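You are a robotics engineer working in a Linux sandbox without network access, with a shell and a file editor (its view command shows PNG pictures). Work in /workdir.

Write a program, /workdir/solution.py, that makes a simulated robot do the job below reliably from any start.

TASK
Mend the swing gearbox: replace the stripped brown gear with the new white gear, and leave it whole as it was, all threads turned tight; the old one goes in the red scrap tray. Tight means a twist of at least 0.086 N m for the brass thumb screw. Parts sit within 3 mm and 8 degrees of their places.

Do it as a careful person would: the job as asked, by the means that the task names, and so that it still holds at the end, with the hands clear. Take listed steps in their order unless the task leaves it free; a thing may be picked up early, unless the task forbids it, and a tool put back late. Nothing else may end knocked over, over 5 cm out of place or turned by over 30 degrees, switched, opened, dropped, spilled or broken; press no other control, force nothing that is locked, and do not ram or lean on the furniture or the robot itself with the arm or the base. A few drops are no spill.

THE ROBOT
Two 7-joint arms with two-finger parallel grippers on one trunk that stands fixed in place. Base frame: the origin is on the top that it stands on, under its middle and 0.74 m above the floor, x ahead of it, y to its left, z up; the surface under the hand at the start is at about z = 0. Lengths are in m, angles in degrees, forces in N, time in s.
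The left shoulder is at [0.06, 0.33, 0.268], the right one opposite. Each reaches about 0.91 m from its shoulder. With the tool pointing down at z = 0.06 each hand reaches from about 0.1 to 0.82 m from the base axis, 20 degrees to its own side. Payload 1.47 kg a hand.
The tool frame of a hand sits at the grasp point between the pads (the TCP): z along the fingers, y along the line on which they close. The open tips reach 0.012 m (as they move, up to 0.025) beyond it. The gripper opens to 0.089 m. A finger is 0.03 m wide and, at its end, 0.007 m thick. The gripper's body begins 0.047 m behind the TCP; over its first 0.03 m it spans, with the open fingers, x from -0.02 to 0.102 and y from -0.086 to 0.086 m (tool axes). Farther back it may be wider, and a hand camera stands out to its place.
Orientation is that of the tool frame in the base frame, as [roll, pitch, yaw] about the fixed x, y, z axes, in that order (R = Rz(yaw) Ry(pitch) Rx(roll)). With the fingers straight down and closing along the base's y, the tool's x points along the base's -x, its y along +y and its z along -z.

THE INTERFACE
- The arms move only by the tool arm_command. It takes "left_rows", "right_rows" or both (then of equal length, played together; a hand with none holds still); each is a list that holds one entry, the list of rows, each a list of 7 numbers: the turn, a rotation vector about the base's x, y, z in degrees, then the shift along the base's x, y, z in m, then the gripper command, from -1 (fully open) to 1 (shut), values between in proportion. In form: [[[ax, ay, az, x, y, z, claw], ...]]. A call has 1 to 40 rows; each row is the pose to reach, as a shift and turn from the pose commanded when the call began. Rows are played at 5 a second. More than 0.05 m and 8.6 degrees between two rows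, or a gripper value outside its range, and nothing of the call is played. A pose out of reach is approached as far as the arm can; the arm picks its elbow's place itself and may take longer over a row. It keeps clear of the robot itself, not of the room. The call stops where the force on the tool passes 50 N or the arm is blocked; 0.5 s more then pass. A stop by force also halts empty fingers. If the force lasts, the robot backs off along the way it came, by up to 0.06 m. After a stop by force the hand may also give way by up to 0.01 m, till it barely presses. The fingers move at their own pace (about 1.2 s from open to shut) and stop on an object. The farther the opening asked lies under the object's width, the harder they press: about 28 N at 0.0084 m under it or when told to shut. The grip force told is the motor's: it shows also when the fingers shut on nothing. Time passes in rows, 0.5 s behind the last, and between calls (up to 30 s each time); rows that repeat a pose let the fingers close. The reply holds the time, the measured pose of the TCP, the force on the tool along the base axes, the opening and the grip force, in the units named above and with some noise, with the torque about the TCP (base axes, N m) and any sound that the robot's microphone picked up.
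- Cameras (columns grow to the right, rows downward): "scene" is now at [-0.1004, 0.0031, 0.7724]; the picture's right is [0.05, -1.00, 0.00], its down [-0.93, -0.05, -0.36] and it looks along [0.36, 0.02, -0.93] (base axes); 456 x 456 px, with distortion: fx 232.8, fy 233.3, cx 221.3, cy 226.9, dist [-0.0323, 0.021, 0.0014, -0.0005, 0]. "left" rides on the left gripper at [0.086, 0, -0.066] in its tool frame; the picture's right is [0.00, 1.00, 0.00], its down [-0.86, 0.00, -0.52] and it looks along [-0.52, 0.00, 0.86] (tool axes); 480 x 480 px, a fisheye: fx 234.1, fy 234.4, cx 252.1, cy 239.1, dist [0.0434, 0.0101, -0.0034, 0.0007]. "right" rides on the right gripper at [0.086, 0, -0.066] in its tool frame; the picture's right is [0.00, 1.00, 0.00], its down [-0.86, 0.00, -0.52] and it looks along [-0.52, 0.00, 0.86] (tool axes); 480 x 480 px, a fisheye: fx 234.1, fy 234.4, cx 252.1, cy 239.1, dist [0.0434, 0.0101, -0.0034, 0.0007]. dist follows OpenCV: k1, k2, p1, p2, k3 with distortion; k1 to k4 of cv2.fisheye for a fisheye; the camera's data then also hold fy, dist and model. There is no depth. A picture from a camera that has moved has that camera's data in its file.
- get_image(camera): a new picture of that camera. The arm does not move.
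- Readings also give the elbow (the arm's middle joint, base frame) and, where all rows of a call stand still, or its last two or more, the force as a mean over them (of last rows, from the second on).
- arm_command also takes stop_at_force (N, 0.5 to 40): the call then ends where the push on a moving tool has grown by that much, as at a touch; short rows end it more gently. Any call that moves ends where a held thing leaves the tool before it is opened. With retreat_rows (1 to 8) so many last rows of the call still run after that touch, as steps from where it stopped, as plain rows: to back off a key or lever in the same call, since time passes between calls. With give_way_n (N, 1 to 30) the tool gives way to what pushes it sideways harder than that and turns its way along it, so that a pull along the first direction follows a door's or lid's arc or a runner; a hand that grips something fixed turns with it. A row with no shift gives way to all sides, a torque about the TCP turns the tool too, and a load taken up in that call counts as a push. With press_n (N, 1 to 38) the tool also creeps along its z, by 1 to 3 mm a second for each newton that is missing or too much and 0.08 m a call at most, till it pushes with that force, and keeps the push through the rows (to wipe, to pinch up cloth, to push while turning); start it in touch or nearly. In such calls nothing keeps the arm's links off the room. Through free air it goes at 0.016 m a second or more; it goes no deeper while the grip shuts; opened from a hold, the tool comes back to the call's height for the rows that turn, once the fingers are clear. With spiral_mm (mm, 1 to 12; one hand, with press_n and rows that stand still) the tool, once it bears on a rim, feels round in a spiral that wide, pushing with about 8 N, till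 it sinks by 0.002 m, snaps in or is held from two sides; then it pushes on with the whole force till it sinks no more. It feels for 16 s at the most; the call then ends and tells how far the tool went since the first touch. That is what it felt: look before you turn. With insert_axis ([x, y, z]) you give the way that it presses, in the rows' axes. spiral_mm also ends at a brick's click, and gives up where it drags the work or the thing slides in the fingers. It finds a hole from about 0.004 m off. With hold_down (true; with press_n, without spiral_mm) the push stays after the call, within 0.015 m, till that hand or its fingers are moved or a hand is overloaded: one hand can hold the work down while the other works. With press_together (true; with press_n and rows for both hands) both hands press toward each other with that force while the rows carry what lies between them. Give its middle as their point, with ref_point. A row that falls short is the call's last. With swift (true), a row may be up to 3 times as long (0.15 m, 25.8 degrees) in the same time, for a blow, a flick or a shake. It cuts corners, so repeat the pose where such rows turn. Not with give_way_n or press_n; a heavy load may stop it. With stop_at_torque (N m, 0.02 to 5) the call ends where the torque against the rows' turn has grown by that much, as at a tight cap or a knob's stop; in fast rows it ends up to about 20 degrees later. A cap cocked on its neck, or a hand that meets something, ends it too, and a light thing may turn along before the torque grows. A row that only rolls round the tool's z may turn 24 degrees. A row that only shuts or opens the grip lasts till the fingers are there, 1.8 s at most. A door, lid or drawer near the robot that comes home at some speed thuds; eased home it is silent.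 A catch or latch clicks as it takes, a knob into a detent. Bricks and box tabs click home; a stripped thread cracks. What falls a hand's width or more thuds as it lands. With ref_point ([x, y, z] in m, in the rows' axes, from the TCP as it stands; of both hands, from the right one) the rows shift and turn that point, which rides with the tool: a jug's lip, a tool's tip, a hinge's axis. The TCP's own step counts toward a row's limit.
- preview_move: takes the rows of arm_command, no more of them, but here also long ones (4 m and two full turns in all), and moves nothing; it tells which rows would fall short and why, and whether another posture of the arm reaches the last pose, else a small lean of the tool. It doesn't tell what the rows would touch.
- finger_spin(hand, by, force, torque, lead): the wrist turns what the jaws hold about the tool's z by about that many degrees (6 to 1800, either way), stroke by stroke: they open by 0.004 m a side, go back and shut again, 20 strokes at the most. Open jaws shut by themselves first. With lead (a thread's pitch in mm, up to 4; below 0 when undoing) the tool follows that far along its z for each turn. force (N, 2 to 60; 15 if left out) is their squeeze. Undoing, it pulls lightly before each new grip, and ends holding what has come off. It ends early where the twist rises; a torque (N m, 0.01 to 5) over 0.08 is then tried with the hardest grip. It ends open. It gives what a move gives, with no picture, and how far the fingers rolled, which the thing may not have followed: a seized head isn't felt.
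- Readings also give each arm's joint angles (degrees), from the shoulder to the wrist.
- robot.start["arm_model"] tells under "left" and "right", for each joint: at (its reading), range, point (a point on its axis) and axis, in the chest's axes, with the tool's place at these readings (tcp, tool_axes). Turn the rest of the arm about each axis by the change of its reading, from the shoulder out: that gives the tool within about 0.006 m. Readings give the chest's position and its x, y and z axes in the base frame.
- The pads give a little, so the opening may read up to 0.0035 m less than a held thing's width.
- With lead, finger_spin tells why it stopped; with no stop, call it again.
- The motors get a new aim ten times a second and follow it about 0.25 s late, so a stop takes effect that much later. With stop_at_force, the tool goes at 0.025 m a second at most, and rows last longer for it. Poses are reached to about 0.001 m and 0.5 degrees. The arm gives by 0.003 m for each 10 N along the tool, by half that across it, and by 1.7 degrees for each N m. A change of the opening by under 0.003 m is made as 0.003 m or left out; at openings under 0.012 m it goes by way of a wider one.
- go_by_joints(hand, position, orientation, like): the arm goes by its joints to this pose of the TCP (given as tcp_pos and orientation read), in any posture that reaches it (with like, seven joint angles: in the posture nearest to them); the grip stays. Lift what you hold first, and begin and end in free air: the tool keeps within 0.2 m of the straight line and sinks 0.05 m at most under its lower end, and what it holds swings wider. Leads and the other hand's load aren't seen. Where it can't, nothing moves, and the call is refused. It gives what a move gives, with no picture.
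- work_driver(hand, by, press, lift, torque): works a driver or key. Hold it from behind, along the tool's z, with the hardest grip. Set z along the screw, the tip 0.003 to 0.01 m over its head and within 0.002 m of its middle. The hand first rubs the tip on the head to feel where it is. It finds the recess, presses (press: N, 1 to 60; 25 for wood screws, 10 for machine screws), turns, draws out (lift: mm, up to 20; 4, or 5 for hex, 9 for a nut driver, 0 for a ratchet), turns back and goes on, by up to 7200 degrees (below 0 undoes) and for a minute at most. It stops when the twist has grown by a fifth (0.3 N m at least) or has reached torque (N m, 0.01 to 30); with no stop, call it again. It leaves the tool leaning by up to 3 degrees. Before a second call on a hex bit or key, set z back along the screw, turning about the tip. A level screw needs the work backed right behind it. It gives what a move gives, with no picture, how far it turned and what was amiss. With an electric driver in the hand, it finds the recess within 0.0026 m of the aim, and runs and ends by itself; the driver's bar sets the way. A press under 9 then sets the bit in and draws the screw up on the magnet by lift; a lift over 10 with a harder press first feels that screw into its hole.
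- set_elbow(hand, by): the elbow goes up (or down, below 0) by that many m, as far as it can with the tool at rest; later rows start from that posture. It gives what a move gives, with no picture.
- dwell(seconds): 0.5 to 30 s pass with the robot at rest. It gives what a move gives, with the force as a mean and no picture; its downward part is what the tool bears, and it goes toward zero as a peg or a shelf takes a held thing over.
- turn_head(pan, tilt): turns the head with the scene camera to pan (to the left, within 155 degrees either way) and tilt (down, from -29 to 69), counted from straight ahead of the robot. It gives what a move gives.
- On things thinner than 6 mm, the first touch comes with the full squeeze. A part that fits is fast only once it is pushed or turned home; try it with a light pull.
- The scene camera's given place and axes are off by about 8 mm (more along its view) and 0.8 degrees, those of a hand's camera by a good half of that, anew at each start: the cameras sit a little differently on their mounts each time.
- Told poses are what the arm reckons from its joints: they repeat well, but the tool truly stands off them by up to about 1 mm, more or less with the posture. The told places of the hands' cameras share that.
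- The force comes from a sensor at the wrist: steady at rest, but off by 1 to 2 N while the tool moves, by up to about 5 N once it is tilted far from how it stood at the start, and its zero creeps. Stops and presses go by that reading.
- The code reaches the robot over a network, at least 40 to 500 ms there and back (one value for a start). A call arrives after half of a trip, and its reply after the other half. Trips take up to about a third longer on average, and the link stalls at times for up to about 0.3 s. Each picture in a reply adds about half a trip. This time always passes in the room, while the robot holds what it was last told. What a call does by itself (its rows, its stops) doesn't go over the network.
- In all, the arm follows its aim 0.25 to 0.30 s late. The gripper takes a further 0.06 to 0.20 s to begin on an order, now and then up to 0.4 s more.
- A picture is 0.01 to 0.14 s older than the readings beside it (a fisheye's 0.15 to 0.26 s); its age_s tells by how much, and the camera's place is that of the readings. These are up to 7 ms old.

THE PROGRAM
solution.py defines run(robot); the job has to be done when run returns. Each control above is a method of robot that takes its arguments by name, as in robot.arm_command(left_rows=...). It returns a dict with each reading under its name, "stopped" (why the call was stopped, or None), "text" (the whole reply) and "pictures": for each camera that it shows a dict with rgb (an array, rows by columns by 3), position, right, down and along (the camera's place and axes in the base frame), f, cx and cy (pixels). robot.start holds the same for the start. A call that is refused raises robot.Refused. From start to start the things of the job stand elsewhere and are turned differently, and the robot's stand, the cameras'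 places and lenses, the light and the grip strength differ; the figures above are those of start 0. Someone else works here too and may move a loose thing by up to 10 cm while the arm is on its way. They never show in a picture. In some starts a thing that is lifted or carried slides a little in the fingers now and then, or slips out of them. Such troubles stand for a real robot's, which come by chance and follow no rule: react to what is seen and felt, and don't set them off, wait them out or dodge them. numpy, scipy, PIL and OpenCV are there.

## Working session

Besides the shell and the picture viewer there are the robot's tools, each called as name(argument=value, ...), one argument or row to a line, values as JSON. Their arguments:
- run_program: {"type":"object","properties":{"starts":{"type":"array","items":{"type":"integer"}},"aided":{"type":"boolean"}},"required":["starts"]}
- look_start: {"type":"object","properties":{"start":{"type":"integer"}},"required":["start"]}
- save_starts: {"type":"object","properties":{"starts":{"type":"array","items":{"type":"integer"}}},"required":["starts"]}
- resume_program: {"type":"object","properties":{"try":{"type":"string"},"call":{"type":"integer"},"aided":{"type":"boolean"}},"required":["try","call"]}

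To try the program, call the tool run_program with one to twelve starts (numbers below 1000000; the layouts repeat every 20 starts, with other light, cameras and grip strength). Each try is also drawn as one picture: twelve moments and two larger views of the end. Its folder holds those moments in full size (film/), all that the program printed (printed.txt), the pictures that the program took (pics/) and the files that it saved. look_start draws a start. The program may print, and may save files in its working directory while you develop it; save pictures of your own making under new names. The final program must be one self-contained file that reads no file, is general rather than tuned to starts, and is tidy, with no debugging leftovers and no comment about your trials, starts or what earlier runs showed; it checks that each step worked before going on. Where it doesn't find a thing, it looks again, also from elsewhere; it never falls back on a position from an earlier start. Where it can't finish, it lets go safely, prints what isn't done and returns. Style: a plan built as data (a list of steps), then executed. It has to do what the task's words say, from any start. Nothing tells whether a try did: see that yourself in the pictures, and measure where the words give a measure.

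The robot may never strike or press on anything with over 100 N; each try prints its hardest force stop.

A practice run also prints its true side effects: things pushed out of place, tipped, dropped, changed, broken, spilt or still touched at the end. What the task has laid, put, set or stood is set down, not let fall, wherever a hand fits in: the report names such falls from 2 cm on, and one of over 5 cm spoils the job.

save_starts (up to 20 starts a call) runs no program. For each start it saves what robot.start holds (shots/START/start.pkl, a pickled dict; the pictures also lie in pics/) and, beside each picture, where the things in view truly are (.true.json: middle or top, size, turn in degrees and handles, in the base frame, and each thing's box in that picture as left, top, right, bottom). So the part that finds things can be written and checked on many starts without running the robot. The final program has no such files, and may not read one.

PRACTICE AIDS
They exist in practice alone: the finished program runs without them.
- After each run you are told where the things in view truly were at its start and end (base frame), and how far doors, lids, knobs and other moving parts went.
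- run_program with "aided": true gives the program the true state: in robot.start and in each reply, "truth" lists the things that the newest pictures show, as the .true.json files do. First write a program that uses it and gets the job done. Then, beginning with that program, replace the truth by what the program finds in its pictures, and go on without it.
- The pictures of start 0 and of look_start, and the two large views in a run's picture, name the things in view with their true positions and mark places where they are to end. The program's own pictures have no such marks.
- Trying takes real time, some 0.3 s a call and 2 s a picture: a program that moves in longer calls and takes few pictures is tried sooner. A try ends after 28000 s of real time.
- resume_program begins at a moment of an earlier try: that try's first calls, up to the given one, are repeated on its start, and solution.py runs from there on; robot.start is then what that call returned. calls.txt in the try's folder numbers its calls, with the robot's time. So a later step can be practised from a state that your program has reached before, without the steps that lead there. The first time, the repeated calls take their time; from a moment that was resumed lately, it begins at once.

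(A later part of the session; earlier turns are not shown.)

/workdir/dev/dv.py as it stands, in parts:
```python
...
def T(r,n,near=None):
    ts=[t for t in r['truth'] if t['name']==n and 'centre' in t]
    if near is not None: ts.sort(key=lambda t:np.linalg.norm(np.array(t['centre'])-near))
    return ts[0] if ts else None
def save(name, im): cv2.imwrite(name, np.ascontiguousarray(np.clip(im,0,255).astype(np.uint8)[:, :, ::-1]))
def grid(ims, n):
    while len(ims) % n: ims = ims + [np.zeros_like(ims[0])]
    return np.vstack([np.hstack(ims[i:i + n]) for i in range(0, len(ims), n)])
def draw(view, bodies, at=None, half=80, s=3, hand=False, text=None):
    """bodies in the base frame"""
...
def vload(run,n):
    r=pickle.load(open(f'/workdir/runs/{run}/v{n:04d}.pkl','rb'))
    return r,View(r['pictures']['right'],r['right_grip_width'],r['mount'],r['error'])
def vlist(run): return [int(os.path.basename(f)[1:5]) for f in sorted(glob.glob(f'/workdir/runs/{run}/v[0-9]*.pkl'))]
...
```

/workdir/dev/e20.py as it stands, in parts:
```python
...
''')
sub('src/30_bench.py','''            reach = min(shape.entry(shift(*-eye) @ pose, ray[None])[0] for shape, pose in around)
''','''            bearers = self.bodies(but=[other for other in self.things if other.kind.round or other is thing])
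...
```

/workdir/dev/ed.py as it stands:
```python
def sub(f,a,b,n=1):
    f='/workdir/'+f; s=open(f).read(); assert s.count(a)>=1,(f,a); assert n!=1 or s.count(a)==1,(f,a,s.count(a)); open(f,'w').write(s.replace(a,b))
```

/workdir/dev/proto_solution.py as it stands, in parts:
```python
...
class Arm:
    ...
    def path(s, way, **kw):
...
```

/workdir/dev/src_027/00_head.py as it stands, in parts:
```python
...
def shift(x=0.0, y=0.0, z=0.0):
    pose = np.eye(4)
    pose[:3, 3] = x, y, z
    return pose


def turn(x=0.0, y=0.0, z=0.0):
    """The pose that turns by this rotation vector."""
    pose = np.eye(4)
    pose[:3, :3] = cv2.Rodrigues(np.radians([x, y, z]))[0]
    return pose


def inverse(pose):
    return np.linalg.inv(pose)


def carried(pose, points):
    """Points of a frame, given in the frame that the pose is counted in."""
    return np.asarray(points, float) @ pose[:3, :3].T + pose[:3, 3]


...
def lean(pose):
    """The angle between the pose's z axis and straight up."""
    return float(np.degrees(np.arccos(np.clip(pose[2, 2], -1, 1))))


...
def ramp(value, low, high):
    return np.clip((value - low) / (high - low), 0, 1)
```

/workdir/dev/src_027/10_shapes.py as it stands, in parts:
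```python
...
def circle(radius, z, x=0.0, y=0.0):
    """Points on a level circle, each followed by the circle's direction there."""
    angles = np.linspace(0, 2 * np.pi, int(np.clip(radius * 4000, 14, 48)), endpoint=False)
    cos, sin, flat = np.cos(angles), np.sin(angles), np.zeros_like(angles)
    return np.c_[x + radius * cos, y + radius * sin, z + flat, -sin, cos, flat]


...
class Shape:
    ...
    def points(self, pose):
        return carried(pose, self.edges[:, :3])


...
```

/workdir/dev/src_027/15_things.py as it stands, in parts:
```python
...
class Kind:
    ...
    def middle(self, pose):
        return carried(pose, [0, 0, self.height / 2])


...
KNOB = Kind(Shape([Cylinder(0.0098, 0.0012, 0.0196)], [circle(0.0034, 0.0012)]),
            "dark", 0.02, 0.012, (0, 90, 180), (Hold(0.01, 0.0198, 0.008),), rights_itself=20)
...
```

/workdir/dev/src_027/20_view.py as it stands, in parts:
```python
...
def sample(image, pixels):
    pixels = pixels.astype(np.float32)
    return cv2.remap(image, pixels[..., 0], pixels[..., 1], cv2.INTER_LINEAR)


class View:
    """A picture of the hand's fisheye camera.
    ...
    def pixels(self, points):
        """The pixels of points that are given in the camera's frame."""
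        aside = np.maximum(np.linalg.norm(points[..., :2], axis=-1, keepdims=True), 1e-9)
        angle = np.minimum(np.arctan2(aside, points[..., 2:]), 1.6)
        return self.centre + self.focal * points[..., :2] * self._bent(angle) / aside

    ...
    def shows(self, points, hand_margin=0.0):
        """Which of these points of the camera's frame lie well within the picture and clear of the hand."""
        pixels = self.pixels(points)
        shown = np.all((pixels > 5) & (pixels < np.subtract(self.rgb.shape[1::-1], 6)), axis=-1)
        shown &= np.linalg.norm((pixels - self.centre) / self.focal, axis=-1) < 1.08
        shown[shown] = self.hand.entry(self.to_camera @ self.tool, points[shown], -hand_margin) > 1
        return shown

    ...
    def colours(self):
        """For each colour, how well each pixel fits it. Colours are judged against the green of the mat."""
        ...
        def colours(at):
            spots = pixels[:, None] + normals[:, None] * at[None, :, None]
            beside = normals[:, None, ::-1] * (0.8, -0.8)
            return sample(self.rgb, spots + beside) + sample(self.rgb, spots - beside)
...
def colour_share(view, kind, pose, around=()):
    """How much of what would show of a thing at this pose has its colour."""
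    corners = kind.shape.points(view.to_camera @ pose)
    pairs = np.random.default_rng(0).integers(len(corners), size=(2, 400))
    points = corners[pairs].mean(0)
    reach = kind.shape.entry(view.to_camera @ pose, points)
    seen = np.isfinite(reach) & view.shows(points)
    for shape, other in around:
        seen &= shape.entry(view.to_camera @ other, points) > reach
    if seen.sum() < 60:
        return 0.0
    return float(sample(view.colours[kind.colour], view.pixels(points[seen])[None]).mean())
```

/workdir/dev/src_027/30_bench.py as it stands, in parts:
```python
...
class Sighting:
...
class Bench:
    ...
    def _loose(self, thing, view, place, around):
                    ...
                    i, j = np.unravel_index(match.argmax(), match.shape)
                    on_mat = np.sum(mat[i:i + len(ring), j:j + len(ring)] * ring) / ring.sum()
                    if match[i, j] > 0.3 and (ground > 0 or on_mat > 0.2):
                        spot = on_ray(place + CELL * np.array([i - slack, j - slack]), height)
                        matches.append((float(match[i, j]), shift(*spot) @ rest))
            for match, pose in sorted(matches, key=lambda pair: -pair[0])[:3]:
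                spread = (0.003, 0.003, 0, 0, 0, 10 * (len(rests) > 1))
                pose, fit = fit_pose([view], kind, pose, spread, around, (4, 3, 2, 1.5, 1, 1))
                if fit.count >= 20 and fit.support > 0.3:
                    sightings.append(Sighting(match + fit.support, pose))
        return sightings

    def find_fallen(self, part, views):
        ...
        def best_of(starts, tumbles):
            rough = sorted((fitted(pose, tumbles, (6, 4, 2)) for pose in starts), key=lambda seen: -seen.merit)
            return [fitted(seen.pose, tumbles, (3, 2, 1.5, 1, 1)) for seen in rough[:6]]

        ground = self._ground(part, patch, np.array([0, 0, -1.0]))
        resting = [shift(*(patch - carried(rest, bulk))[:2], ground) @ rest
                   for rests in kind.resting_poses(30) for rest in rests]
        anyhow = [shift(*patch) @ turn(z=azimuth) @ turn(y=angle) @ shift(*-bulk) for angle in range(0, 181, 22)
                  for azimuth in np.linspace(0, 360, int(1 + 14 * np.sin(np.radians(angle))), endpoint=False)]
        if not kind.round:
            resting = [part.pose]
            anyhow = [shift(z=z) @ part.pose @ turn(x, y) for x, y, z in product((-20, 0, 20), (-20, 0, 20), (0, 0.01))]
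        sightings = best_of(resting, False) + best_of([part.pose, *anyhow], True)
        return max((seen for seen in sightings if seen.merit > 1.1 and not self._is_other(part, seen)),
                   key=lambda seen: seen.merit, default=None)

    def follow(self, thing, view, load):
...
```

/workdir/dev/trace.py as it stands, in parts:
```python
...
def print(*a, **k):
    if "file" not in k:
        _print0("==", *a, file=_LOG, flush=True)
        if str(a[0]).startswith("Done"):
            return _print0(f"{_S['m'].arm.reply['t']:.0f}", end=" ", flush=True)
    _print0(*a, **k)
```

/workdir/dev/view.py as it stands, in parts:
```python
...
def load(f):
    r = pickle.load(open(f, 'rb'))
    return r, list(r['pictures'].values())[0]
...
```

```bash
cd /workdir; grep -n -E "^== |find_fallen|choose_grip|choose_place|left the tool|find far|update|preview" runs/029_start50/trace.txt | awk '/take the near screw out/{f=1} f' | cut -c1-230 | grep -v "preview FAILS" | head -90; grep -c "preview FAILS" runs/029_start50/trace.txt
```

```text
158:== Done: take the near screw out.
159:  choose_grip (0.1s) ('far screw', [363.3, -119.6, 108.8], [-90.1, 0.0], 0.018, 'block')
163:  find far screw seat merit 2.36 at [363.0, -119.5, 66.0] lean 0 heading -0.1 ERR [-0.0, 0.5, -1.0] true yaw -90.0 tilt 0
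164:  choose_grip (0.0s) ('far screw', [363.0, -119.5, 107.8], [-90.1, 0.0], 0.018, 'block')
205:   [157] t320.1 arm_command n12  p[365.3, -291.7, 154.5] o[-179.8, -0.1, 67.8] F[0.5, -0.6, -0.3] Tz0.01 w0.0 heard: thud; stopped in row 8 (right hand): the held thing left the tool; the commanded pose is now the measured one
207:== Mishap: the far screw slipped out of the fingers.
213:  find far screw loose merit 1.71 at [363.9, -294.3, 28.0] lean 180 heading 180.0 ERR [0.9, -0.3, 0.0] true yaw 132.0 tilt 180
221:  find_fallen (5.1s) ('far screw', 3, 'merit 1.74 at [363.3, -294.7, 14.0] lean 180 az -0 ERR [0.3, -0.7, 0.0] true yaw 132.0 tilt 180')
222:  choose_grip (12.8s) ('far screw', [363.3, -295.6, 31.8], [-270.1, 15.0], 0.018, 'side')
226:  find far screw fallen merit 2.25 at [363.3, -294.1, 28.0] lean 180 heading 179.9 ERR [0.3, -0.1, 0.0] true yaw 132.0 tilt 180
227:  choose_grip (12.9s) ('far screw', [363.3, -295.0, 31.8], [-270.1, 15.0], 0.018, 'side')
234:  choose_place (0.2s) ('side', ([306.0, -254.9, 28.5], [-90.1, -45.0]))
242:  update (0.6s) ('far screw', [0.0, 0.0, 3.9], 'lean', 120.1, -0.1, 'ERR [0.2, 0.1, -0.2] true yaw -29.0 tilt 120')
243:  choose_place (0.1s) ('side', ([306.0, -254.9, 28.5], [-90.1, -45.0]))
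251:  find far screw loose merit 1.88 at [307.6, -264.9, 1.6] lean 67 heading 89.3 ERR [0.8, 0.0, 0.1] true yaw 35.0 tilt 67
256:  find far screw loose merit 1.88 at [307.6, -264.4, 1.6] lean 67 heading 91.3 ERR [0.3, 0.5, 0.1] true yaw 35.0 tilt 67
264:  find_fallen (5.3s) ('far screw', 3, 'merit 1.66 at [307.3, -251.2, 7.1] lean 67 az 89 ERR [0.3, 0.8, 0.1] true yaw 35.0 tilt 67')
265:  choose_grip (10.0s) ('far screw', [307.3, -246.6, 29.8], [-90.5, -8.0], 0.018, 'handy')
270:  find far screw fallen merit 2.10 at [307.1, -265.4, 1.6] lean 67 heading 89.5 ERR [0.2, -0.5, 0.1] true yaw 35.0 tilt 67
271:  choose_grip (9.6s) ('far screw', [307.2, -247.9, 29.8], [-90.5, -8.0], 0.018, 'handy')
279:  choose_place (0.3s) ('handy', ([173.1, -89.8, 29.8], [-105.1, -8.0]))
284:  update (0.5s) ('far screw', [-21.0, -0.0, 25.5], 'lean', 66.7, 75.5, 'ERR [-0.3, -0.0, -0.3] true yaw 20.0 tilt 67')
285:  choose_place (0.1s) ('handy', ([173.1, -89.8, 29.8], [-105.1, -8.0]))
293:  find far screw loose merit 1.81 at [168.2, -106.1, 1.6] lean 67 heading 76.9 ERR [0.1, -0.6, 0.1] true yaw 16.0 tilt 68
297:  find far screw loose merit 1.95 at [168.3, -106.5, 1.6] lean 67 heading 74.9 ERR [0.7, -1.1, 0.1] true yaw 16.0 tilt 68
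306:  find_fallen (5.3s) ('far screw', 3, 'merit 1.71 at [171.0, -92.9, 7.1] lean 67 az 76 ERR [0.0, 0.1, 0.1] true yaw 16.0 tilt 68')
307:  choose_grip (2.8s) ('far screw', [174.1, -80.8, 29.3], [-104.2, 15.0], 0.018, 'mat')
311:  find far screw fallen merit 2.32 at [167.8, -105.5, 1.6] lean 67 heading 75.8 ERR [-0.1, -0.0, 0.1] true yaw 16.0 tilt 68
312:  choose_grip (2.9s) ('far screw', [174.0, -80.9, 29.3], [-104.2, 15.0], 0.018, 'mat')
318:  choose_place (0.2s) ('mat', ([306.0, -255.4, 32.8], [-90.1, -52.0]))
325:  update (0.5s) ('far screw', [-17.2, -0.0, 34.2], 'lean', 0.1, 90.1, 'ERR [0.7, 0.9, 0.3] true yaw 57.0 tilt 1')
326:  choose_place (0.1s) ('mat', ([306.0, -256.4, 33.6], [-90.1, -52.0]))
334:  find far screw loose merit 2.00 at [306.1, -241.3, 0.0] lean 0 heading 0.0 ERR [1.1, -0.3, 0.0] true yaw 57.0 tilt 0
338:  find far screw loose merit 1.89 at [304.9, -240.7, 0.0] lean 0 heading 0.0 ERR [-0.1, 0.3, 0.0] true yaw 57.0 tilt 0
346:  find_fallen (5.2s) ('far screw', 3, 'merit 1.85 at [305.4, -240.4, 14.0] lean 0 az -0 ERR [0.4, 0.6, 0.0] true yaw 57.0 tilt 0')
347:  choose_grip (0.1s) ('far screw', [305.4, -240.4, 41.8], [-90.1, 0.0], 0.018, 'block')
352:  find far screw fallen merit 2.24 at [305.8, -240.3, 0.0] lean 0 heading -0.2 ERR [0.8, 0.7, 0.0] true yaw 57.0 tilt 0
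353:  choose_grip (0.0s) ('far screw', [305.8, -240.3, 41.8], [-90.1, 0.0], 0.018, 'block')
363:  choose_place (0.0s) ('block', ([368.5, -376.6, 51.7], [-90.1, 0.0]))
367:  update (0.5s) ('far screw', [0.1, 0.0, 41.7], 'lean', 0.3, -0.1, 'ERR [0.7, 1.3, 0.7] true yaw 57.0 tilt 1')
369:  choose_place (0.0s) ('block', ([368.5, -376.5, 51.7], [-90.1, 0.0]))
377:  find far screw block merit 2.29 at [369.8, -377.0, 10.0] lean 0 heading -90.0 ERR [0.8, 0.0, 0.0] true yaw 57.0 tilt 0
378:== Done: take the far screw out.
379:  choose_grip (0.2s) ('cover', [323.3, -119.6, 102.0], [-90.1, 0.0], 0.0235, 'mat')
384:  choose_grip (0.1s) ('cover', [323.0, -119.5, 102.0], [-89.9, 0.0], 0.0235, 'mat')
390:  choose_place (0.2s) ('mat', ([158.0, 60.0, 29.9], [-89.6, 0.0]))
395:  update (0.8s) ('cover', [0.0, 0.0, 29.9], 'lean', 0.1, 0.4, 'ERR [-0.2, 0.1, -0.0] true yaw -90.0 tilt 0')
396:  choose_place (0.1s) ('mat', ([158.0, 60.0, 29.9], [-89.8, -0.0]))
405:== Done: lift the cover off.
406:  choose_grip (0.1s) ('brown gear', [323.3, -119.6, 97.8], [-90.1, 0.0], 0.0133, 'tray')
411:  choose_grip (0.0s) ('brown gear', [323.3, -119.6, 97.8], [-90.1, 0.0], 0.0133, 'tray')
426:  choose_place (0.0s) ('tray', ([302.8, 134.8, 45.3], [-90.1, 0.0]))
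430:  update (0.6s) ('brown gear', [0.8, 0.0, 41.5], 'lean', 0.2, 0.1, 'ERR [-0.7, 0.4, 0.3] true yaw -90.0 tilt 0')
432:  choose_place (0.0s) ('tray', ([302.8, 133.2, 45.3], [-90.1, -0.0]))
441:== Done: put the brown gear in the scrap tray.
442:  choose_grip (0.1s) ('white gear', [463.5, 12.8, 41.8], [-90.1, 0.0], 0.014, 'seat')
447:  choose_grip (0.0s) ('white gear', [462.5, 12.7, 41.8], [-90.1, 0.0], 0.014, 'seat')
453:  choose_place (0.1s) ('seat', ([323.3, -119.5, 97.8], [-90.1, 0.0]))
457:  update (0.6s) ('white gear', [-0.1, 0.0, 41.8], 'lean', 0.5, -0.0, 'ERR [0.4, 1.0, 0.7] true yaw 30.0 tilt 1')
458:  choose_place (0.0s) ('seat', ([323.3, -119.5, 97.8], [-90.1, 0.0]))
472:== Done: fit the white gear.
473:  choose_grip (0.1s) ('cover', [158.6, 60.1, 30.0], [-90.2, 0.0], 0.0235, 'seat')
478:  choose_grip (0.0s) ('cover', [158.3, 59.5, 30.0], [-90.1, 0.0], 0.0235, 'seat')
484:  choose_place (0.1s) ('seat', ([323.3, -119.5, 101.7], [-90.0, 0.0]))
488:  update (0.9s) ('cover', [-0.1, 0.0, 29.7], 'lean', 0.1, -0.9, 'ERR [-0.0, 1.0, 0.6] true yaw -91.0 tilt 0')
489:  choose_place (0.0s) ('seat', ([323.3, -119.5, 101.7], [-89.5, -0.0]))
503:== Done: put the cover on.
507:  choose_grip (0.1s) ('far screw', [369.8, -377.0, 51.8], [-90.1, 0.0], 0.018, 'seat')
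511:  find far screw block merit 2.13 at [369.4, -377.1, 10.0] lean 0 heading -90.0 ERR [0.4, -0.1, 0.0] true yaw 57.0 tilt 0
512:  choose_grip (0.0s) ('far screw', [369.4, -377.1, 51.8], [-90.1, 0.0], 0.018, 'seat')
522:  choose_place (0.1s) ('seat', ([363.3, -119.9, 113.4], [-90.1, 0.0]))
523:   [432] t737.2 arm_command n11  p[369.0, -377.1, 86.3] o[180.0, 0.2, 89.9] F[0.1, -0.4, -0.4] Tz0.01 w0.0 stopped in row 5 (right hand): the held thing left the tool; the commanded pose is now the measured one
525:== Mishap: the far screw slipped out of the fingers.
530:  find far screw block merit 2.34 at [368.4, -376.7, 10.0] lean 0 heading -90.0 ERR [-0.6, 0.3, 0.0] true yaw 57.0 tilt 0
538:  find_fallen (5.4s) ('far screw', 3, 'merit 1.82 at [368.6, -376.0, 24.2] lean 4 az -46 ERR [-0.4, 1.0, 0.2] true yaw 57.0 tilt 0')
544:  choose_grip (0.1s) ('far screw', [369.0, -376.4, 52.0], [-90.1, 0.0], 0.018, 'seat')
548:  find far screw fallen merit 2.27 at [368.4, -375.2, 10.2] lean 4 heading -90.1 ERR [0.1, 1.1, 0.2] true yaw 57.0 tilt 0
549:  choose_grip (0.0s) ('far screw', [369.4, -376.3, 52.0], [-90.1, 0.0], 0.018, 'seat')
556:  choose_place (0.1s) ('seat', ([363.3, -118.8, 113.3], [-90.1, 2.7]))
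558:   [465] t784.7 arm_command n11  p[363.4, -147.4, 131.7] o[-179.7, 2.6, 89.8] F[0.7, 0.0, 0.1] Tz0.01 w0.0 stopped in row 10 (right hand): the held thing left the tool; the commanded pose is now the measured one
560:== Mishap: the far screw slipped out of the fingers.
565:  find far screw loose merit 1.70 at [366.9, -361.5, 19.6] lean 67 heading 89.0 ERR [-0.9, -16.6, 1.1] true yaw -99.0 tilt 0
573:  find_fallen (5.3s) ('far screw', 3, None)
578:  find far screw loose merit 1.68 at [439.8, -256.3, 8.7] lean 90 heading 46.8 ERR [0.4, -0.0, -0.3] true yaw -43.0 tilt 90
592:  find_fallen (5.4s) ('far screw', 3, 'merit 1.65 at [449.2, -245.0, 8.7] lean 90 az 48 ERR [0.2, 1.0, -0.3] true yaw -43.0 tilt 90')
597:== Mishap: the hand can't get at the far screw.
602:  find far screw fallen merit 2.14 at [440.3, -256.2, 8.7] lean 90 heading 47.6 ERR [0.7, 0.2, -0.3] true yaw -43.0 tilt 90
616:  find_fallen (5.2s) ('far screw', 3, 'merit 1.65 at [449.6, -245.1, 8.7] lean 90 az 48 ERR [0.6, 0.9, -0.3] true yaw -43.0 tilt 90')
621:== Mishap: the hand can't get at the far screw.
626:  find far screw fallen merit 2.14 at [440.8, -256.0, 8.7] lean 90 heading 48.5 ERR [1.1, 0.5, -0.3] true yaw -43.0 tilt 90
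0
```

```bash
cd /workdir && cat dev/dv.py; cat dev/u12.py; ls runs/029_start51/*.pkl | head -20
```

```text
"""dev helpers: loads src/*.py"""
import glob, pickle, sys, os
_src=''.join(open(f).read() for f in sorted(glob.glob('/workdir/src/*.py')))
exec(compile(_src,'built','exec'))
def rec(s,tag,k=0):
    d=f'/workdir/runs/011_start{s}' if s!=0 else '/workdir/runs/010_start0'
    fs=sorted(glob.glob(f'{d}/[0-9][0-9][0-9]_{tag}.pkl'))
    if len(fs)<=k: return None
    return pickle.load(open(fs[k],'rb'))
def tpose(r):
    p=shift(*r['right_tcp_pos']); p[:3,:3]=Rotation.from_euler('xyz',r['right_orientation'],degrees=True).as_matrix(); return p
def T(r,n,near=None):
    ts=[t for t in r['truth'] if t['name']==n and 'centre' in t]
    if near is not None: ts.sort(key=lambda t:np.linalg.norm(np.array(t['centre'])-near))
    return ts[0] if ts else None
def save(name, im): cv2.imwrite(name, np.ascontiguousarray(np.clip(im,0,255).astype(np.uint8)[:, :, ::-1]))
def grid(ims, n):
    while len(ims) % n: ims = ims + [np.zeros_like(ims[0])]
    return np.vstack([np.hstack(ims[i:i + n]) for i in range(0, len(ims), n)])
def draw(view, bodies, at=None, half=80, s=3, hand=False, text=None):
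    """bodies in the base frame"""
    sc=[(sh,inverse(view.camera)@p) for sh,p in bodies]
    u,v=view.project(at) if at is not None else (half,half)
    M=np.array([[s,0,s*(half-u)],[0,s,s*(half-v)]],float)
    im=cv2.warpAffine(np.clip(view.rgb,0,255).astype(np.uint8),M,(2*half*s,2*half*s),flags=cv2.INTER_CUBIC)
    pts=[view.pixels(carried(p,o[:,:3])) for (sh,p),o in zip(sc,view.contour(sc))]
    if hand: pts.append(view.project(view.hand.points(view.tool)))
    for P in pts:
        for q in P@M[:,:2].T+M[:,2]:
            if np.all(np.abs(q)<5000): cv2.circle(im,(int(round(q[0]*16)),int(round(q[1]*16))),14,(255,0,255),-1,cv2.LINE_AA,4)
    if text: cv2.putText(im,text,(3,14),0,0.45,(255,255,0),1,cv2.LINE_AA)
    return im
STARTS=(0,2,3,5,6,8,10,18,19)
MOUNT=shift(0.0865,0,-0.0664); MOUNT[:3,:3]=np.array([[0,-0.8551,-0.5185],[1,0,0],[0,-0.5185,0.8551]]); MOUNT[:3,:3]=Rotation.from_matrix(MOUNT[:3,:3]).as_matrix()
def mkview(r,err=np.eye(4)): return View(r['pictures']['right'],r['right_grip_width'],MOUNT,err)
def errpose(v): return shift(*v[:3])@turn(*v[3:6])
def assembled(g): return [(COVER,g@shift(z=0.072)),(KNOB,g@shift(z=0.095)),(SCREW,g@shift(-0.04,0,0.067)),(SCREW,g@shift(0.04,0,0.067))]
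NAMES={'knob':'black swing knob','cover':'cream gearbox cover','brown gear':'stripped brown gear','white gear':'white gear','screw block':'screw block','scrap tray':'red scrap tray'}
def true_pose(kind,t):
    p=shift(*t['centre'])@shift(z=-kind.height/2)
    if kind is COVER: return p@turn(z=t['yaw']+90)@shift(y=0.0133)
    return p if kind.round else p@turn(z=t['yaw'])
def vload(run,n):
    r=pickle.load(open(f'/workdir/runs/{run}/v{n:04d}.pkl','rb'))
    return r,View(r['pictures']['right'],r['right_grip_width'],r['mount'],r['error'])
def vlist(run): return [int(os.path.basename(f)[1:5]) for f in sorted(glob.glob(f'/workdir/runs/{run}/v[0-9]*.pkl'))]
def vbench(r):
    b=Bench(); b.gearbox=r['gearbox']
    for t,(n,p,nest) in zip(b.things,r['things']): t.pose,t.nest=p,nest
    return b
def vstate(run,n):
    """bench (with clutter), planner and view as at call n"""
    ns=vlist(run); r,v=vload(run,n); b=vbench(r)
    first=[k for k in ns if not np.allclose(vload(run,k)[0]['error'],np.eye(4))][0]
    r0=vload(run,first)[0]; b0=vbench(r0); views=[vload(run,k)[1] for k in ns if k<first]
    for w in views: w.correct(r0['error'])
    b0.map_out(views); b.clutter=b0.clutter
    class A:
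        aim=np.r_[r['right_tcp_pos'],0,0]
        def can_follow(self,c): return True
    A.aim[3]=heading(tpose(r)@turn(z=90))-90; A.aim=within_reach(A.aim)
    return b,Planner(b,A()),v,r
def named(b,n): return [t for t in b.things if t.name==n][0]
from dv import *
import time
for run,name,goal in [a.split(',') for a in sys.argv[1:]]:
    ns=vlist(run); b,pl,v,r=vstate(run,ns[-1]); part=named(b,name)
    print(run,name,part.nest,np.round(part.kind.middle(part.pose)*1000),round(lean(part.pose)),round(azimuth_of(part.pose)))
    for k in range(3):
        t=time.time()
        try:
            g,stop=pl.choose_grip(part,goal); print('  ',np.round(g.stance*[1000,1000,1000,1,1]),g.hold.width,stop,'room',round(1000*b.room(hand_at(g.stance,g.hold.opening),but=[part]),1),round(time.time()-t))
            part.blocked+=(g.stance,)
        except Mishap as e: print('  ',e,round(time.time()-t)); break
runs/029_start51/v0004.pkl
runs/029_start51/v0006.pkl
runs/029_start51/v0008.pkl
runs/029_start51/v0011.pkl
runs/029_start51/v0013.pkl
runs/029_start51/v0015.pkl
runs/029_start51/v0017.pkl
runs/029_start51/v0019.pkl
runs/029_start51/v0021.pkl
runs/029_start51/v0025.pkl
runs/029_start51/v0030.pkl
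runs/029_start51/v0041.pkl
runs/029_start51/v0045.pkl
runs/029_start51/v0048.pkl
runs/029_start51/v0052.pkl
runs/029_start51/v0056.pkl
runs/029_start51/v0091.pkl
runs/029_start51/v0096.pkl
runs/029_start51/v0102.pkl
runs/029_start51/v0106.pkl
```

```bash
cd /workdir/dev && cat > k1.py <<'E'
from dv import *
ims=[]
for run,ns in (('029_start51',(41,45,48,52)),):
    for n in ns:
        r,v=vload(run,n); t=T(r,'black swing knob')
        ims.append(draw(v,[],at=np.array(t['centre']),half=40,s=4,text=f"{n} tilt {t['tilt']}"))
run='029_start50'; ns=vlist(run)
for n in ns[-5:-1]:
    r,v=vload(run,n); ims.append(cv2.resize(np.clip(v.rgb,0,255).astype(np.uint8),(320,320)))
save('x.png',grid(ims,4))
E
python3 k1.py
```

```text
(no output)
```

View /workdir/dev/x.png

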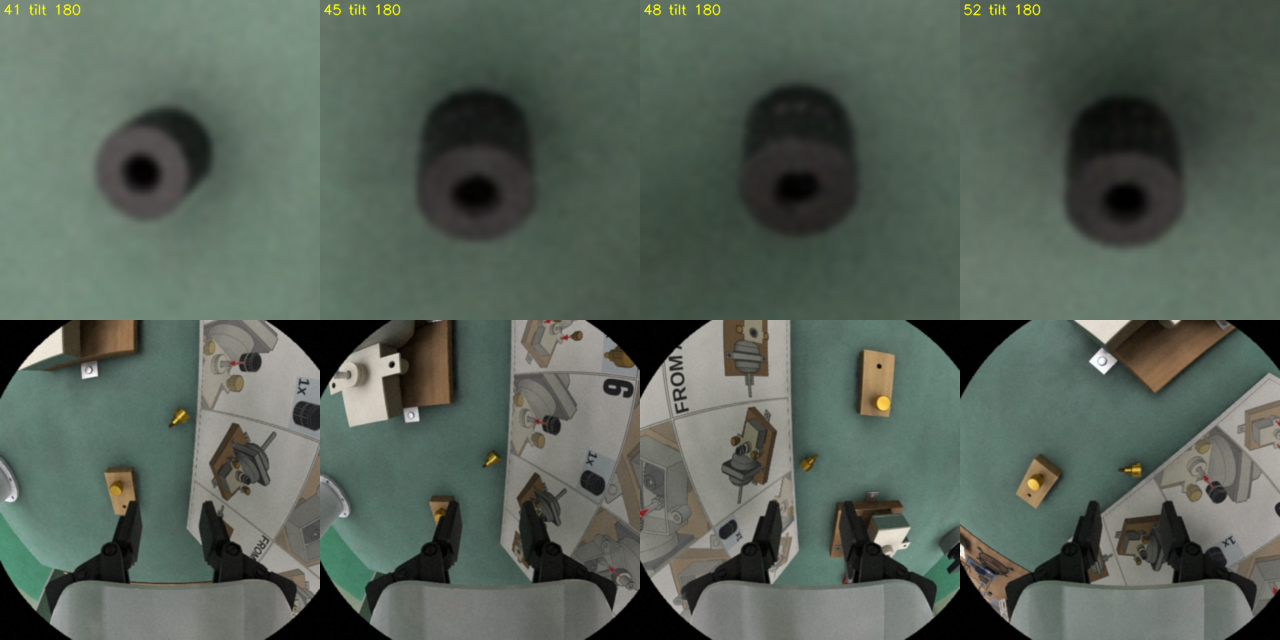

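```bash
cd /workdir && for d in runs/02[2-9]_start*; do if [ -f $d/trace.txt ] && grep -q "^== Stopped" $d/trace.txt; then echo "$d: $(grep '^== Mishap' $d/trace.txt | tail -1) | $(grep '^== Stopped' $d/trace.txt)"; grep find_fallen $d/trace.txt | tail -1 | cut -c1-170; fi; done; cat dev/drops.py
```

```text
runs/026_start13: == Mishap: the fingers came down on something. | == Stopped: it went wrong 8 times.
  find_fallen (5.3s) ('near screw', 3, 'merit 1.69 at [339.3, -260.4, 14.0] lean 180 az -0 ERR [0.3, -0.4, 0.0] true yaw 13.0 tilt 180')
runs/026_start14: == Mishap: the fingers came down on something. | == Stopped: it went wrong 8 times.
  find_fallen (4.4s) ('knob', 3, 'merit 1.77 at [284.8, -91.3, 32.0] lean 0 az -0 ERR [-0.2, -0.3, -1.0] true yaw -89.0 tilt 0')
runs/026_start17: == Mishap: the hand can't get at the white gear. | == Stopped: it went wrong 8 times.
  find_fallen (6.7s) ('white gear', 3, 'merit 1.74 at [461.3, -201.4, 10.9] lean 109 az -163 ERR [0.3, 0.6, -0.1] true yaw -72.0 tilt 110')
runs/026_start2: == Mishap: the hand can't get at the far screw. | == Stopped: it went wrong 8 times.
  find_fallen (5.7s) ('far screw', 3, 'merit 1.39 at [372.9, -129.5, 29.1] lean 67 az 95 ERR [0.9, -0.5, -0.9] true yaw -96.0 tilt 67')
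runs/026_start3: == Mishap: the brown gear slipped out of the fingers. | == Stopped: the brown gear is nowhere to be seen.
runs/026_start7: == Mishap: the fingers came down on something. | == Stopped: the white gear is nowhere to be seen.
  find_fallen (6.6s) ('white gear', 3, 'merit 1.63 at [280.0, -104.0, 67.8] lean 71 az -178 ERR [0.0, -0.0, -0.2] true yaw 81.0 tilt 71')
runs/029_start47:  | == Stopped: there is nowhere to set the cover down.
runs/029_start50: == Mishap: the hand can't get at the far screw. | == Stopped: it went wrong 8 times.
  find_fallen (5.2s) ('far screw', 3, 'merit 1.72 at [449.0, -245.3, 8.7] lean 90 az 48 ERR [0.0, 0.7, -0.3] true yaw -43.0 tilt 90')
runs/029_start51: == Mishap: the knob slipped out of the fingers. | == Stopped: the knob didn't get there in 8 tries.
  find_fallen (4.7s) ('knob', 3, 'merit 1.84 at [147.9, -75.3, 11.0] lean 1 az -167 ERR [-1.1, -0.3, 1.0] true yaw -71.0 tilt 180')

# ======================================================================== development: lets things fall on purpose
_D = {"rng": None, "left": None, "carry": None, "step": 0}
_DROP_SHARE = {"screw": 0.4, "knob": 0.25, "gear": 0.3, "cover": 0.1}
_go0 = Arm.go
def _go(self, stance, step=0.03, **options):
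    m = _S["m"]
    if _D["rng"] is None:
        _D["rng"] = np.random.default_rng(int(abs(self.robot.start["pictures"]["right"]["f"]) * 1000) + int(_time.time()) % 100000)
    if m.grip is not None and not options and stance[2] > 0.06:
        if _D["carry"] is not m.grip:
            _D["carry"] = m.grip
            fresh = _D.get("last") != _D["step"]
            _D["left"] = _D["rng"].uniform(0.04, 0.26) if fresh and _D["rng"].random() < _DROP_SHARE.get(m.grip.part.name.split()[-1], 0) else np.inf
        length = np.linalg.norm((stance - self.aim)[:3])
        if length > _D["left"]:
            _go0(self, self.aim + (stance - self.aim) * _D["left"] / length, step)
            part = m.grip.part; at = self.pose @ m.grip.held
            self.set_fingers(m.grip.hold.width + 0.012); self.set_fingers(0)
            r = self.robot.get_image(camera="right"); _S["n"] += 1; _S["truth"] = r.get("truth", [])
            ts = [t for t in _S["truth"] if t.get("name") == _NAMES[part.name] and "centre" in t]
            _log("== DROP", part.name, "from", _r(at[:3, 3], d=0), "rel", _r(at[:3, 3] - m.bench.gearbox[:3, 3], d=0), "->", [(_r(t["centre"], d=0), t["tilt"]) for t in ts])
            _D["left"], _D["last"] = np.inf, _D["step"]
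            return True
        _D["left"] -= length
    return _go0(self, stance, step, **options)
Arm.go = _go
_carry0 = Mender.carry_out
def _carry(self, *a):
    _D["step"] += 1
    return _carry0(self, *a)
Mender.carry_out = _carry
```

```bash
cd /workdir/dev && python3 - <<'E'
from ed import sub
# --- the knob's ends
sub('src/20_view.py','''    return float(sample(view.colours[kind.colour], view.pixels(points[seen])[None]).mean())
''','''    return float(sample(view.colours[kind.colour], view.pixels(points[seen])[None]).mean())


def bore_first(views, pose):
    """The knob's pose, turned end over end if the dark of its bore shows at the wrong end."""
    flipped = pose @ shift(z=KNOB.height) @ turn(y=180)
    vote = 0.0
    for view, (sign, end) in product(views, ((1, pose), (-1, flipped))):
        eye = carried(inverse(end), view.camera[:3, 3])
        rings = [carried(view.to_camera @ end, circle(radius, 0.0008)[:, :3]) for radius in (0.0015, 0.0065)]
        if all(view.shows(ring).all() for ring in rings):
            bore, face = (np.median(sample(view.rgb, view.pixels(ring)[None]).sum(-1)) for ring in rings)
            vote += sign * ramp(-eye[2] / np.linalg.norm(eye), 0.25, 0.6) * (0.75 - bore / (face + 1))
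    return flipped if vote < 0 else pose
''')
E
cat > k2.py <<'E'
from dv import *
import glob
# all views with a loose knob: ratio bore/face at each end facing the camera, using a fitted pose
rows=[]
for d in sorted(glob.glob('/workdir/runs/02[0-9]_start*')):
    run=os.path.basename(d)
    for n in vlist(run):
        r=pickle.load(open(f'{d}/v{n:04d}.pkl','rb'))
        t=T(r,'black swing knob') if 'truth' in r else None
        if not t or t['centre'][2]>0.06: continue
        name,pose,nest=r['things'][0]
        if pose is None or nest=='hand' or np.linalg.norm(KNOB.middle(pose)-t['centre'])>0.004: continue
        v=View(r['pictures']['right'],r['right_grip_width'],r['mount'],r['error'])
        if np.linalg.norm(v.camera[:3,3]-pose[:3,3])>0.2: continue
        if t['tilt']<3 and np.random.rand()>0.05: continue
        out=[]
        for end in (pose,pose@shift(z=KNOB.height)@turn(y=180)):
            eye=carried(inverse(end),v.camera[:3,3]); f=-eye[2]/np.linalg.norm(eye)
            rings=[carried(v.to_camera@end,circle(rad,0.0008)[:,:3]) for rad in (0.0015,0.0065)]
            if f>0.25 and all(v.shows(g).all() for g in rings):
                b,fa=(np.median(sample(v.rgb,v.pixels(g)[None]).sum(-1)) for g in rings)
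                out.append((round(f,2),round(float(b/(fa+1)),2),round(float(fa))))
            else: out.append(None)
        if any(out): print(run,n,nest,'true tilt',t['tilt'],'lean',round(lean(pose)),out, 'FLIP' if bore_first([v],pose) is not pose else '')
E
python3 k2.py | tee k2.out | awk 'NR%2==0' | head -70; wc -l k2.out
```

```text
020_start20 747 loose true tilt 0 lean 0 [None, (np.float64(0.63), 1.12, 96)] 
020_start35 222 loose true tilt 0 lean 0 [None, (np.float64(0.81), 0.97, 91)] 
020_start37 220 loose true tilt 0 lean 0 [None, (np.float64(0.94), 0.95, 100)] 
020_start37 693 fallen true tilt 90 lean 90 [None, (np.float64(0.61), 0.9, 60)] 
020_start37 772 fallen true tilt 90 lean 90 [None, (np.float64(0.61), 0.95, 55)] 
026_start13 49 loose true tilt 90 lean 90 [None, (np.float64(0.45), 0.91, 79)] 
026_start13 696 fallen true tilt 90 lean 90 [None, (np.float64(0.65), 1.05, 73)] 
026_start18 664 loose true tilt 0 lean 0 [None, (np.float64(0.68), 1.05, 125)] 
026_start2 91 fallen true tilt 90 lean 90 [(np.float64(0.51), 0.29, 47), None] 
026_start7 90 fallen true tilt 180 lean 0 [None, (np.float64(0.85), 0.06, 292)] FLIP
026_start7 100 fallen true tilt 180 lean 0 [None, (np.float64(0.86), 0.06, 287)] FLIP
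026_start7 251 fallen true tilt 180 lean 0 [None, (np.float64(0.82), 0.11, 303)] FLIP
029_start51 48 loose true tilt 180 lean 180 [(np.float64(0.82), 0.14, 122), None] 
029_start51 188 fallen true tilt 180 lean 1 [None, (np.float64(0.67), 0.06, 221)] FLIP
029_start51 253 fallen true tilt 180 lean 1 [None, (np.float64(0.77), 0.05, 224)] FLIP
029_start51 449 fallen true tilt 180 lean 1 [None, (np.float64(0.64), 0.06, 163)] FLIP
029_start51 506 loose true tilt 180 lean 0 [None, (np.float64(0.81), 0.06, 154)] FLIP
029_start51 569 loose true tilt 180 lean 0 [None, (np.float64(0.81), 0.07, 155)] FLIP
029_start51 581 loose true tilt 180 lean 0 [None, (np.float64(0.65), 0.06, 140)] FLIP
029_start51 635 loose true tilt 180 lean 0 [None, (np.float64(0.82), 0.07, 146)] FLIP
029_start51 690 loose true tilt 180 lean 0 [None, (np.float64(0.81), 0.08, 155)] FLIP
029_start51 698 loose true tilt 180 lean 0 [None, (np.float64(0.65), 0.03, 143)] FLIP
029_start51 751 loose true tilt 180 lean 0 [None, (np.float64(0.82), 0.06, 160)] FLIP
029_start51 805 loose true tilt 180 lean 0 [None, (np.float64(0.81), 0.1, 157)] FLIP
029_start51 814 loose true tilt 180 lean 0 [None, (np.float64(0.64), 0.02, 135)] FLIP
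029_start51 867 loose true tilt 180 lean 0 [None, (np.float64(0.82), 0.08, 165)] FLIP
029_start51 926 loose true tilt 180 lean 0 [None, (np.float64(0.81), 0.11, 169)] FLIP
54 k2.out
```

```bash
cd /workdir/dev && grep -v "029_start51" k2.out | awk 'NR%2==1' | sed 's/np.float64//g'; sed -i 's/(0.75 - bore/(0.65 - bore/' ../src/20_view.py
```

```text
020_start20 267 loose true tilt 0 lean 0 [None, ((0.78), 1.01, 185)] 
020_start34 47 loose true tilt 0 lean 0 [None, ((0.81), 1.01, 206)] 
020_start37 125 loose true tilt 0 lean 0 [None, ((0.54), 0.98, 127)] 
020_start37 544 loose true tilt 0 lean 0 [None, ((0.9), 1.01, 173)] 
020_start37 743 fallen true tilt 90 lean 90 [None, ((0.61), 0.89, 57)] 
020_start37 801 fallen true tilt 90 lean 90 [None, ((0.6), 0.88, 57)] 
026_start13 614 fallen true tilt 90 lean 90 [((0.63), 1.29, 78), None] FLIP
026_start13 716 fallen true tilt 90 lean 90 [None, ((0.52), 1.0, 82)] 
026_start2 46 loose true tilt 90 lean 90 [((0.4), 0.98, 134), None] FLIP
026_start2 96 fallen true tilt 90 lean 90 [((0.5), 0.35, 49), None] 
026_start7 95 fallen true tilt 180 lean 0 [None, ((0.85), 0.07, 290)] FLIP
026_start7 226 fallen true tilt 180 lean 0 [None, ((0.83), 0.1, 300)] FLIP
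```

```bash
cd /workdir/dev && grep -E "026_start(13|2) " k2.out | sed 's/np.float64//g'; cat > k1.py <<'E'
from dv import *
ims=[]
for run,ns in (('026_start13',(49,614,696,716)),('026_start2',(46,91,96)),('020_start37',(743,))):
    for n in ns:
        r,v=vload(run,n); t=T(r,'black swing knob'); pose=r['things'][0][1]
        v.rgb=np.clip(v.rgb*2,0,255)
        ims.append(draw(v,[(KNOB.shape,pose)],at=np.array(t['centre']),half=32,s=5,text=f"{run} {n} tilt {t['tilt']}"))
save('x.png',grid(ims,4))
E
python3 k1.py
```

```text
026_start13 49 loose true tilt 90 lean 90 [None, ((0.45), 0.91, 79)] 
026_start13 614 fallen true tilt 90 lean 90 [((0.63), 1.29, 78), None] FLIP
026_start13 696 fallen true tilt 90 lean 90 [None, ((0.65), 1.05, 73)] 
026_start13 716 fallen true tilt 90 lean 90 [None, ((0.52), 1.0, 82)] 
026_start2 46 loose true tilt 90 lean 90 [((0.4), 0.98, 134), None] FLIP
026_start2 91 fallen true tilt 90 lean 90 [((0.51), 0.29, 47), None] 
026_start2 96 fallen true tilt 90 lean 90 [((0.5), 0.35, 49), None] 
```

View /workdir/dev/x.png

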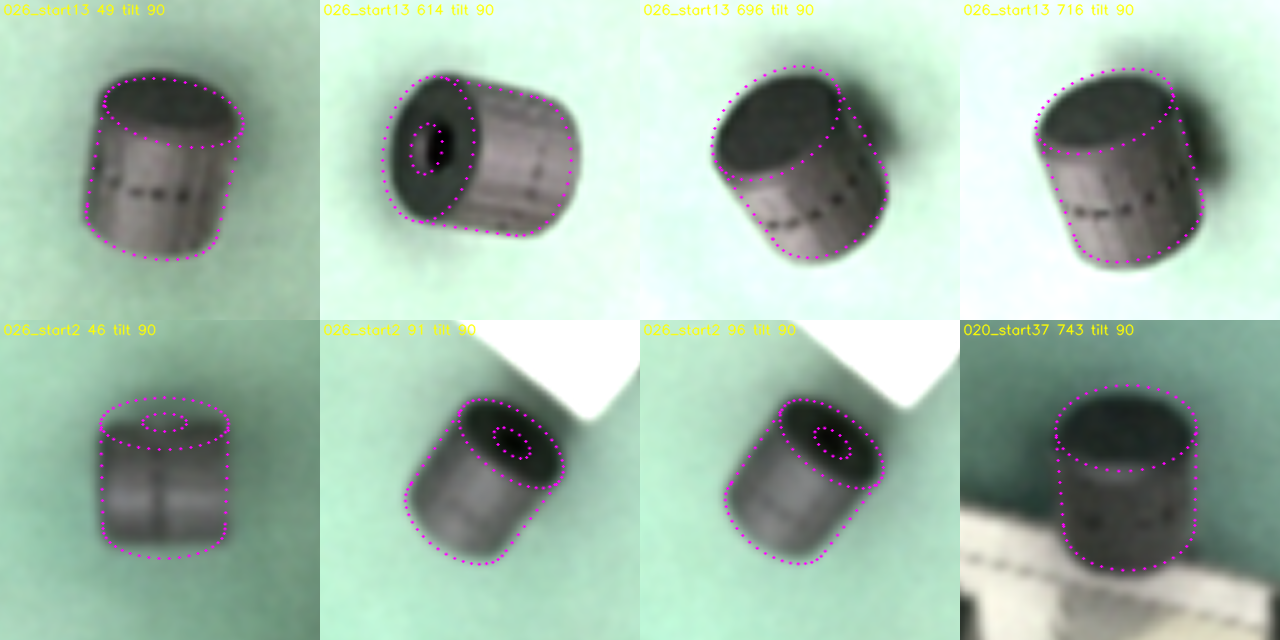

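```bash
cd /workdir/dev && python3 - <<'E'
from ed import sub
sub('src/20_view.py','''        rings = [carried(view.to_camera @ end, circle(radius, 0.0008)[:, :3]) for radius in (0.0015, 0.0065)]
        if all(view.shows(ring).all() for ring in rings):
            bore, face = (np.median(sample(view.rgb, view.pixels(ring)[None]).sum(-1)) for ring in rings)
            vote += sign * ramp(-eye[2] / np.linalg.norm(eye), 0.25, 0.6) * (0.65 - bore / (face + 1))
''','''        rings = [carried(view.to_camera @ end, circle(radius, 0.0008)[:, :3]) for radius in (0.002, 0.0065)]
        if all(view.shows(ring).all() for ring in rings):
            bore, face = (sample(view.rgb, view.pixels(ring)[None]).sum(-1) for ring in rings)
            vote += sign * ramp(-eye[2] / np.linalg.norm(eye), 0.25, 0.6) * (0.58 - bore.min() / (np.median(face) + 1))
''')
sub('src/30_bench.py','''                if fit.count >= 20 and fit.support > 0.3:
                    sightings.append(Sighting(match + fit.support, pose))
''','''                if fit.count >= 20 and fit.support > 0.3:
                    sightings.append(Sighting(match + fit.support, bore_first([view], pose) if kind is KNOB else pose))
''')
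sub('src/30_bench.py','''        sightings = best_of(resting, False) + best_of([part.pose, *anyhow], True)
''','''        sightings = best_of(resting, False) + best_of([part.pose, *anyhow], True)
        if kind is KNOB:
            sightings = [replace(seen, pose=bore_first(views, seen.pose)) for seen in sightings]
''')
sub('src/20_view.py','def bore_first(views, pose):','def turned_by_bore(views, pose):')
sub('src/30_bench.py','bore_first','turned_by_bore',0)
sub('src/30_bench.py','''                if fit.count >= 20 and fit.support > 0.3:
                    sightings.append(Sighting(match + fit.support, turned_by_bore([view], pose) if kind is KNOB else pose))
''','''                if fit.count >= 20 and fit.support > 0.3:
                    pose = turned_by_bore([view], pose) if kind is KNOB else pose
                    sightings.append(Sighting(match + fit.support, pose))
''')
E
sed -i 's/bore_first/turned_by_bore/; s/(0.0015,0.0065)/(0.002,0.0065)/; s/b,fa=(np.median(sample(v.rgb,v.pixels(g)\[None\]).sum(-1)) for g in rings)/b,fa=(sample(v.rgb,v.pixels(g)[None]).sum(-1) for g in rings); b=b.min(); fa=np.median(fa)/; s/>0.05: continue/>0.25: continue/' k2.py; python3 k2.py | sed 's/np.float64//g' > k2.out; grep -v "true tilt 0 " k2.out | grep -v 029_start51; grep "true tilt 0 " k2.out | awk -F, '{print $3}' | sort -n | head -5;  grep "true tilt 0 " k2.out | grep FLIP; grep -c "true tilt 0 " k2.out
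```

```text
020_start37 693 fallen true tilt 90 lean 90 [None, ((0.61), 0.85, 60)] 
020_start37 743 fallen true tilt 90 lean 90 [None, ((0.61), 0.85, 57)] 
020_start37 772 fallen true tilt 90 lean 90 [None, ((0.61), 0.86, 55)] 
020_start37 801 fallen true tilt 90 lean 90 [None, ((0.6), 0.83, 57)] 
026_start13 49 loose true tilt 90 lean 90 [None, ((0.45), 0.88, 79)] 
026_start13 614 fallen true tilt 90 lean 90 [((0.63), 0.21, 78), None] 
026_start13 696 fallen true tilt 90 lean 90 [None, ((0.65), 0.94, 73)] 
026_start13 716 fallen true tilt 90 lean 90 [None, ((0.52), 0.97, 82)] 
026_start2 46 loose true tilt 90 lean 90 [((0.4), 0.85, 134), None] FLIP
026_start2 91 fallen true tilt 90 lean 90 [((0.51), 0.28, 47), None] 
026_start2 96 fallen true tilt 90 lean 90 [((0.5), 0.3, 49), None] 
026_start7 90 fallen true tilt 180 lean 0 [None, ((0.85), 0.05, 292)] FLIP
026_start7 95 fallen true tilt 180 lean 0 [None, ((0.85), 0.06, 290)] FLIP
026_start7 100 fallen true tilt 180 lean 0 [None, ((0.86), 0.06, 287)] FLIP
026_start7 226 fallen true tilt 180 lean 0 [None, ((0.83), 0.08, 300)] FLIP
026_start7 251 fallen true tilt 180 lean 0 [None, ((0.82), 0.09, 303)] FLIP
 0.76
 0.78
 0.84
 0.89
 0.9
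49
```

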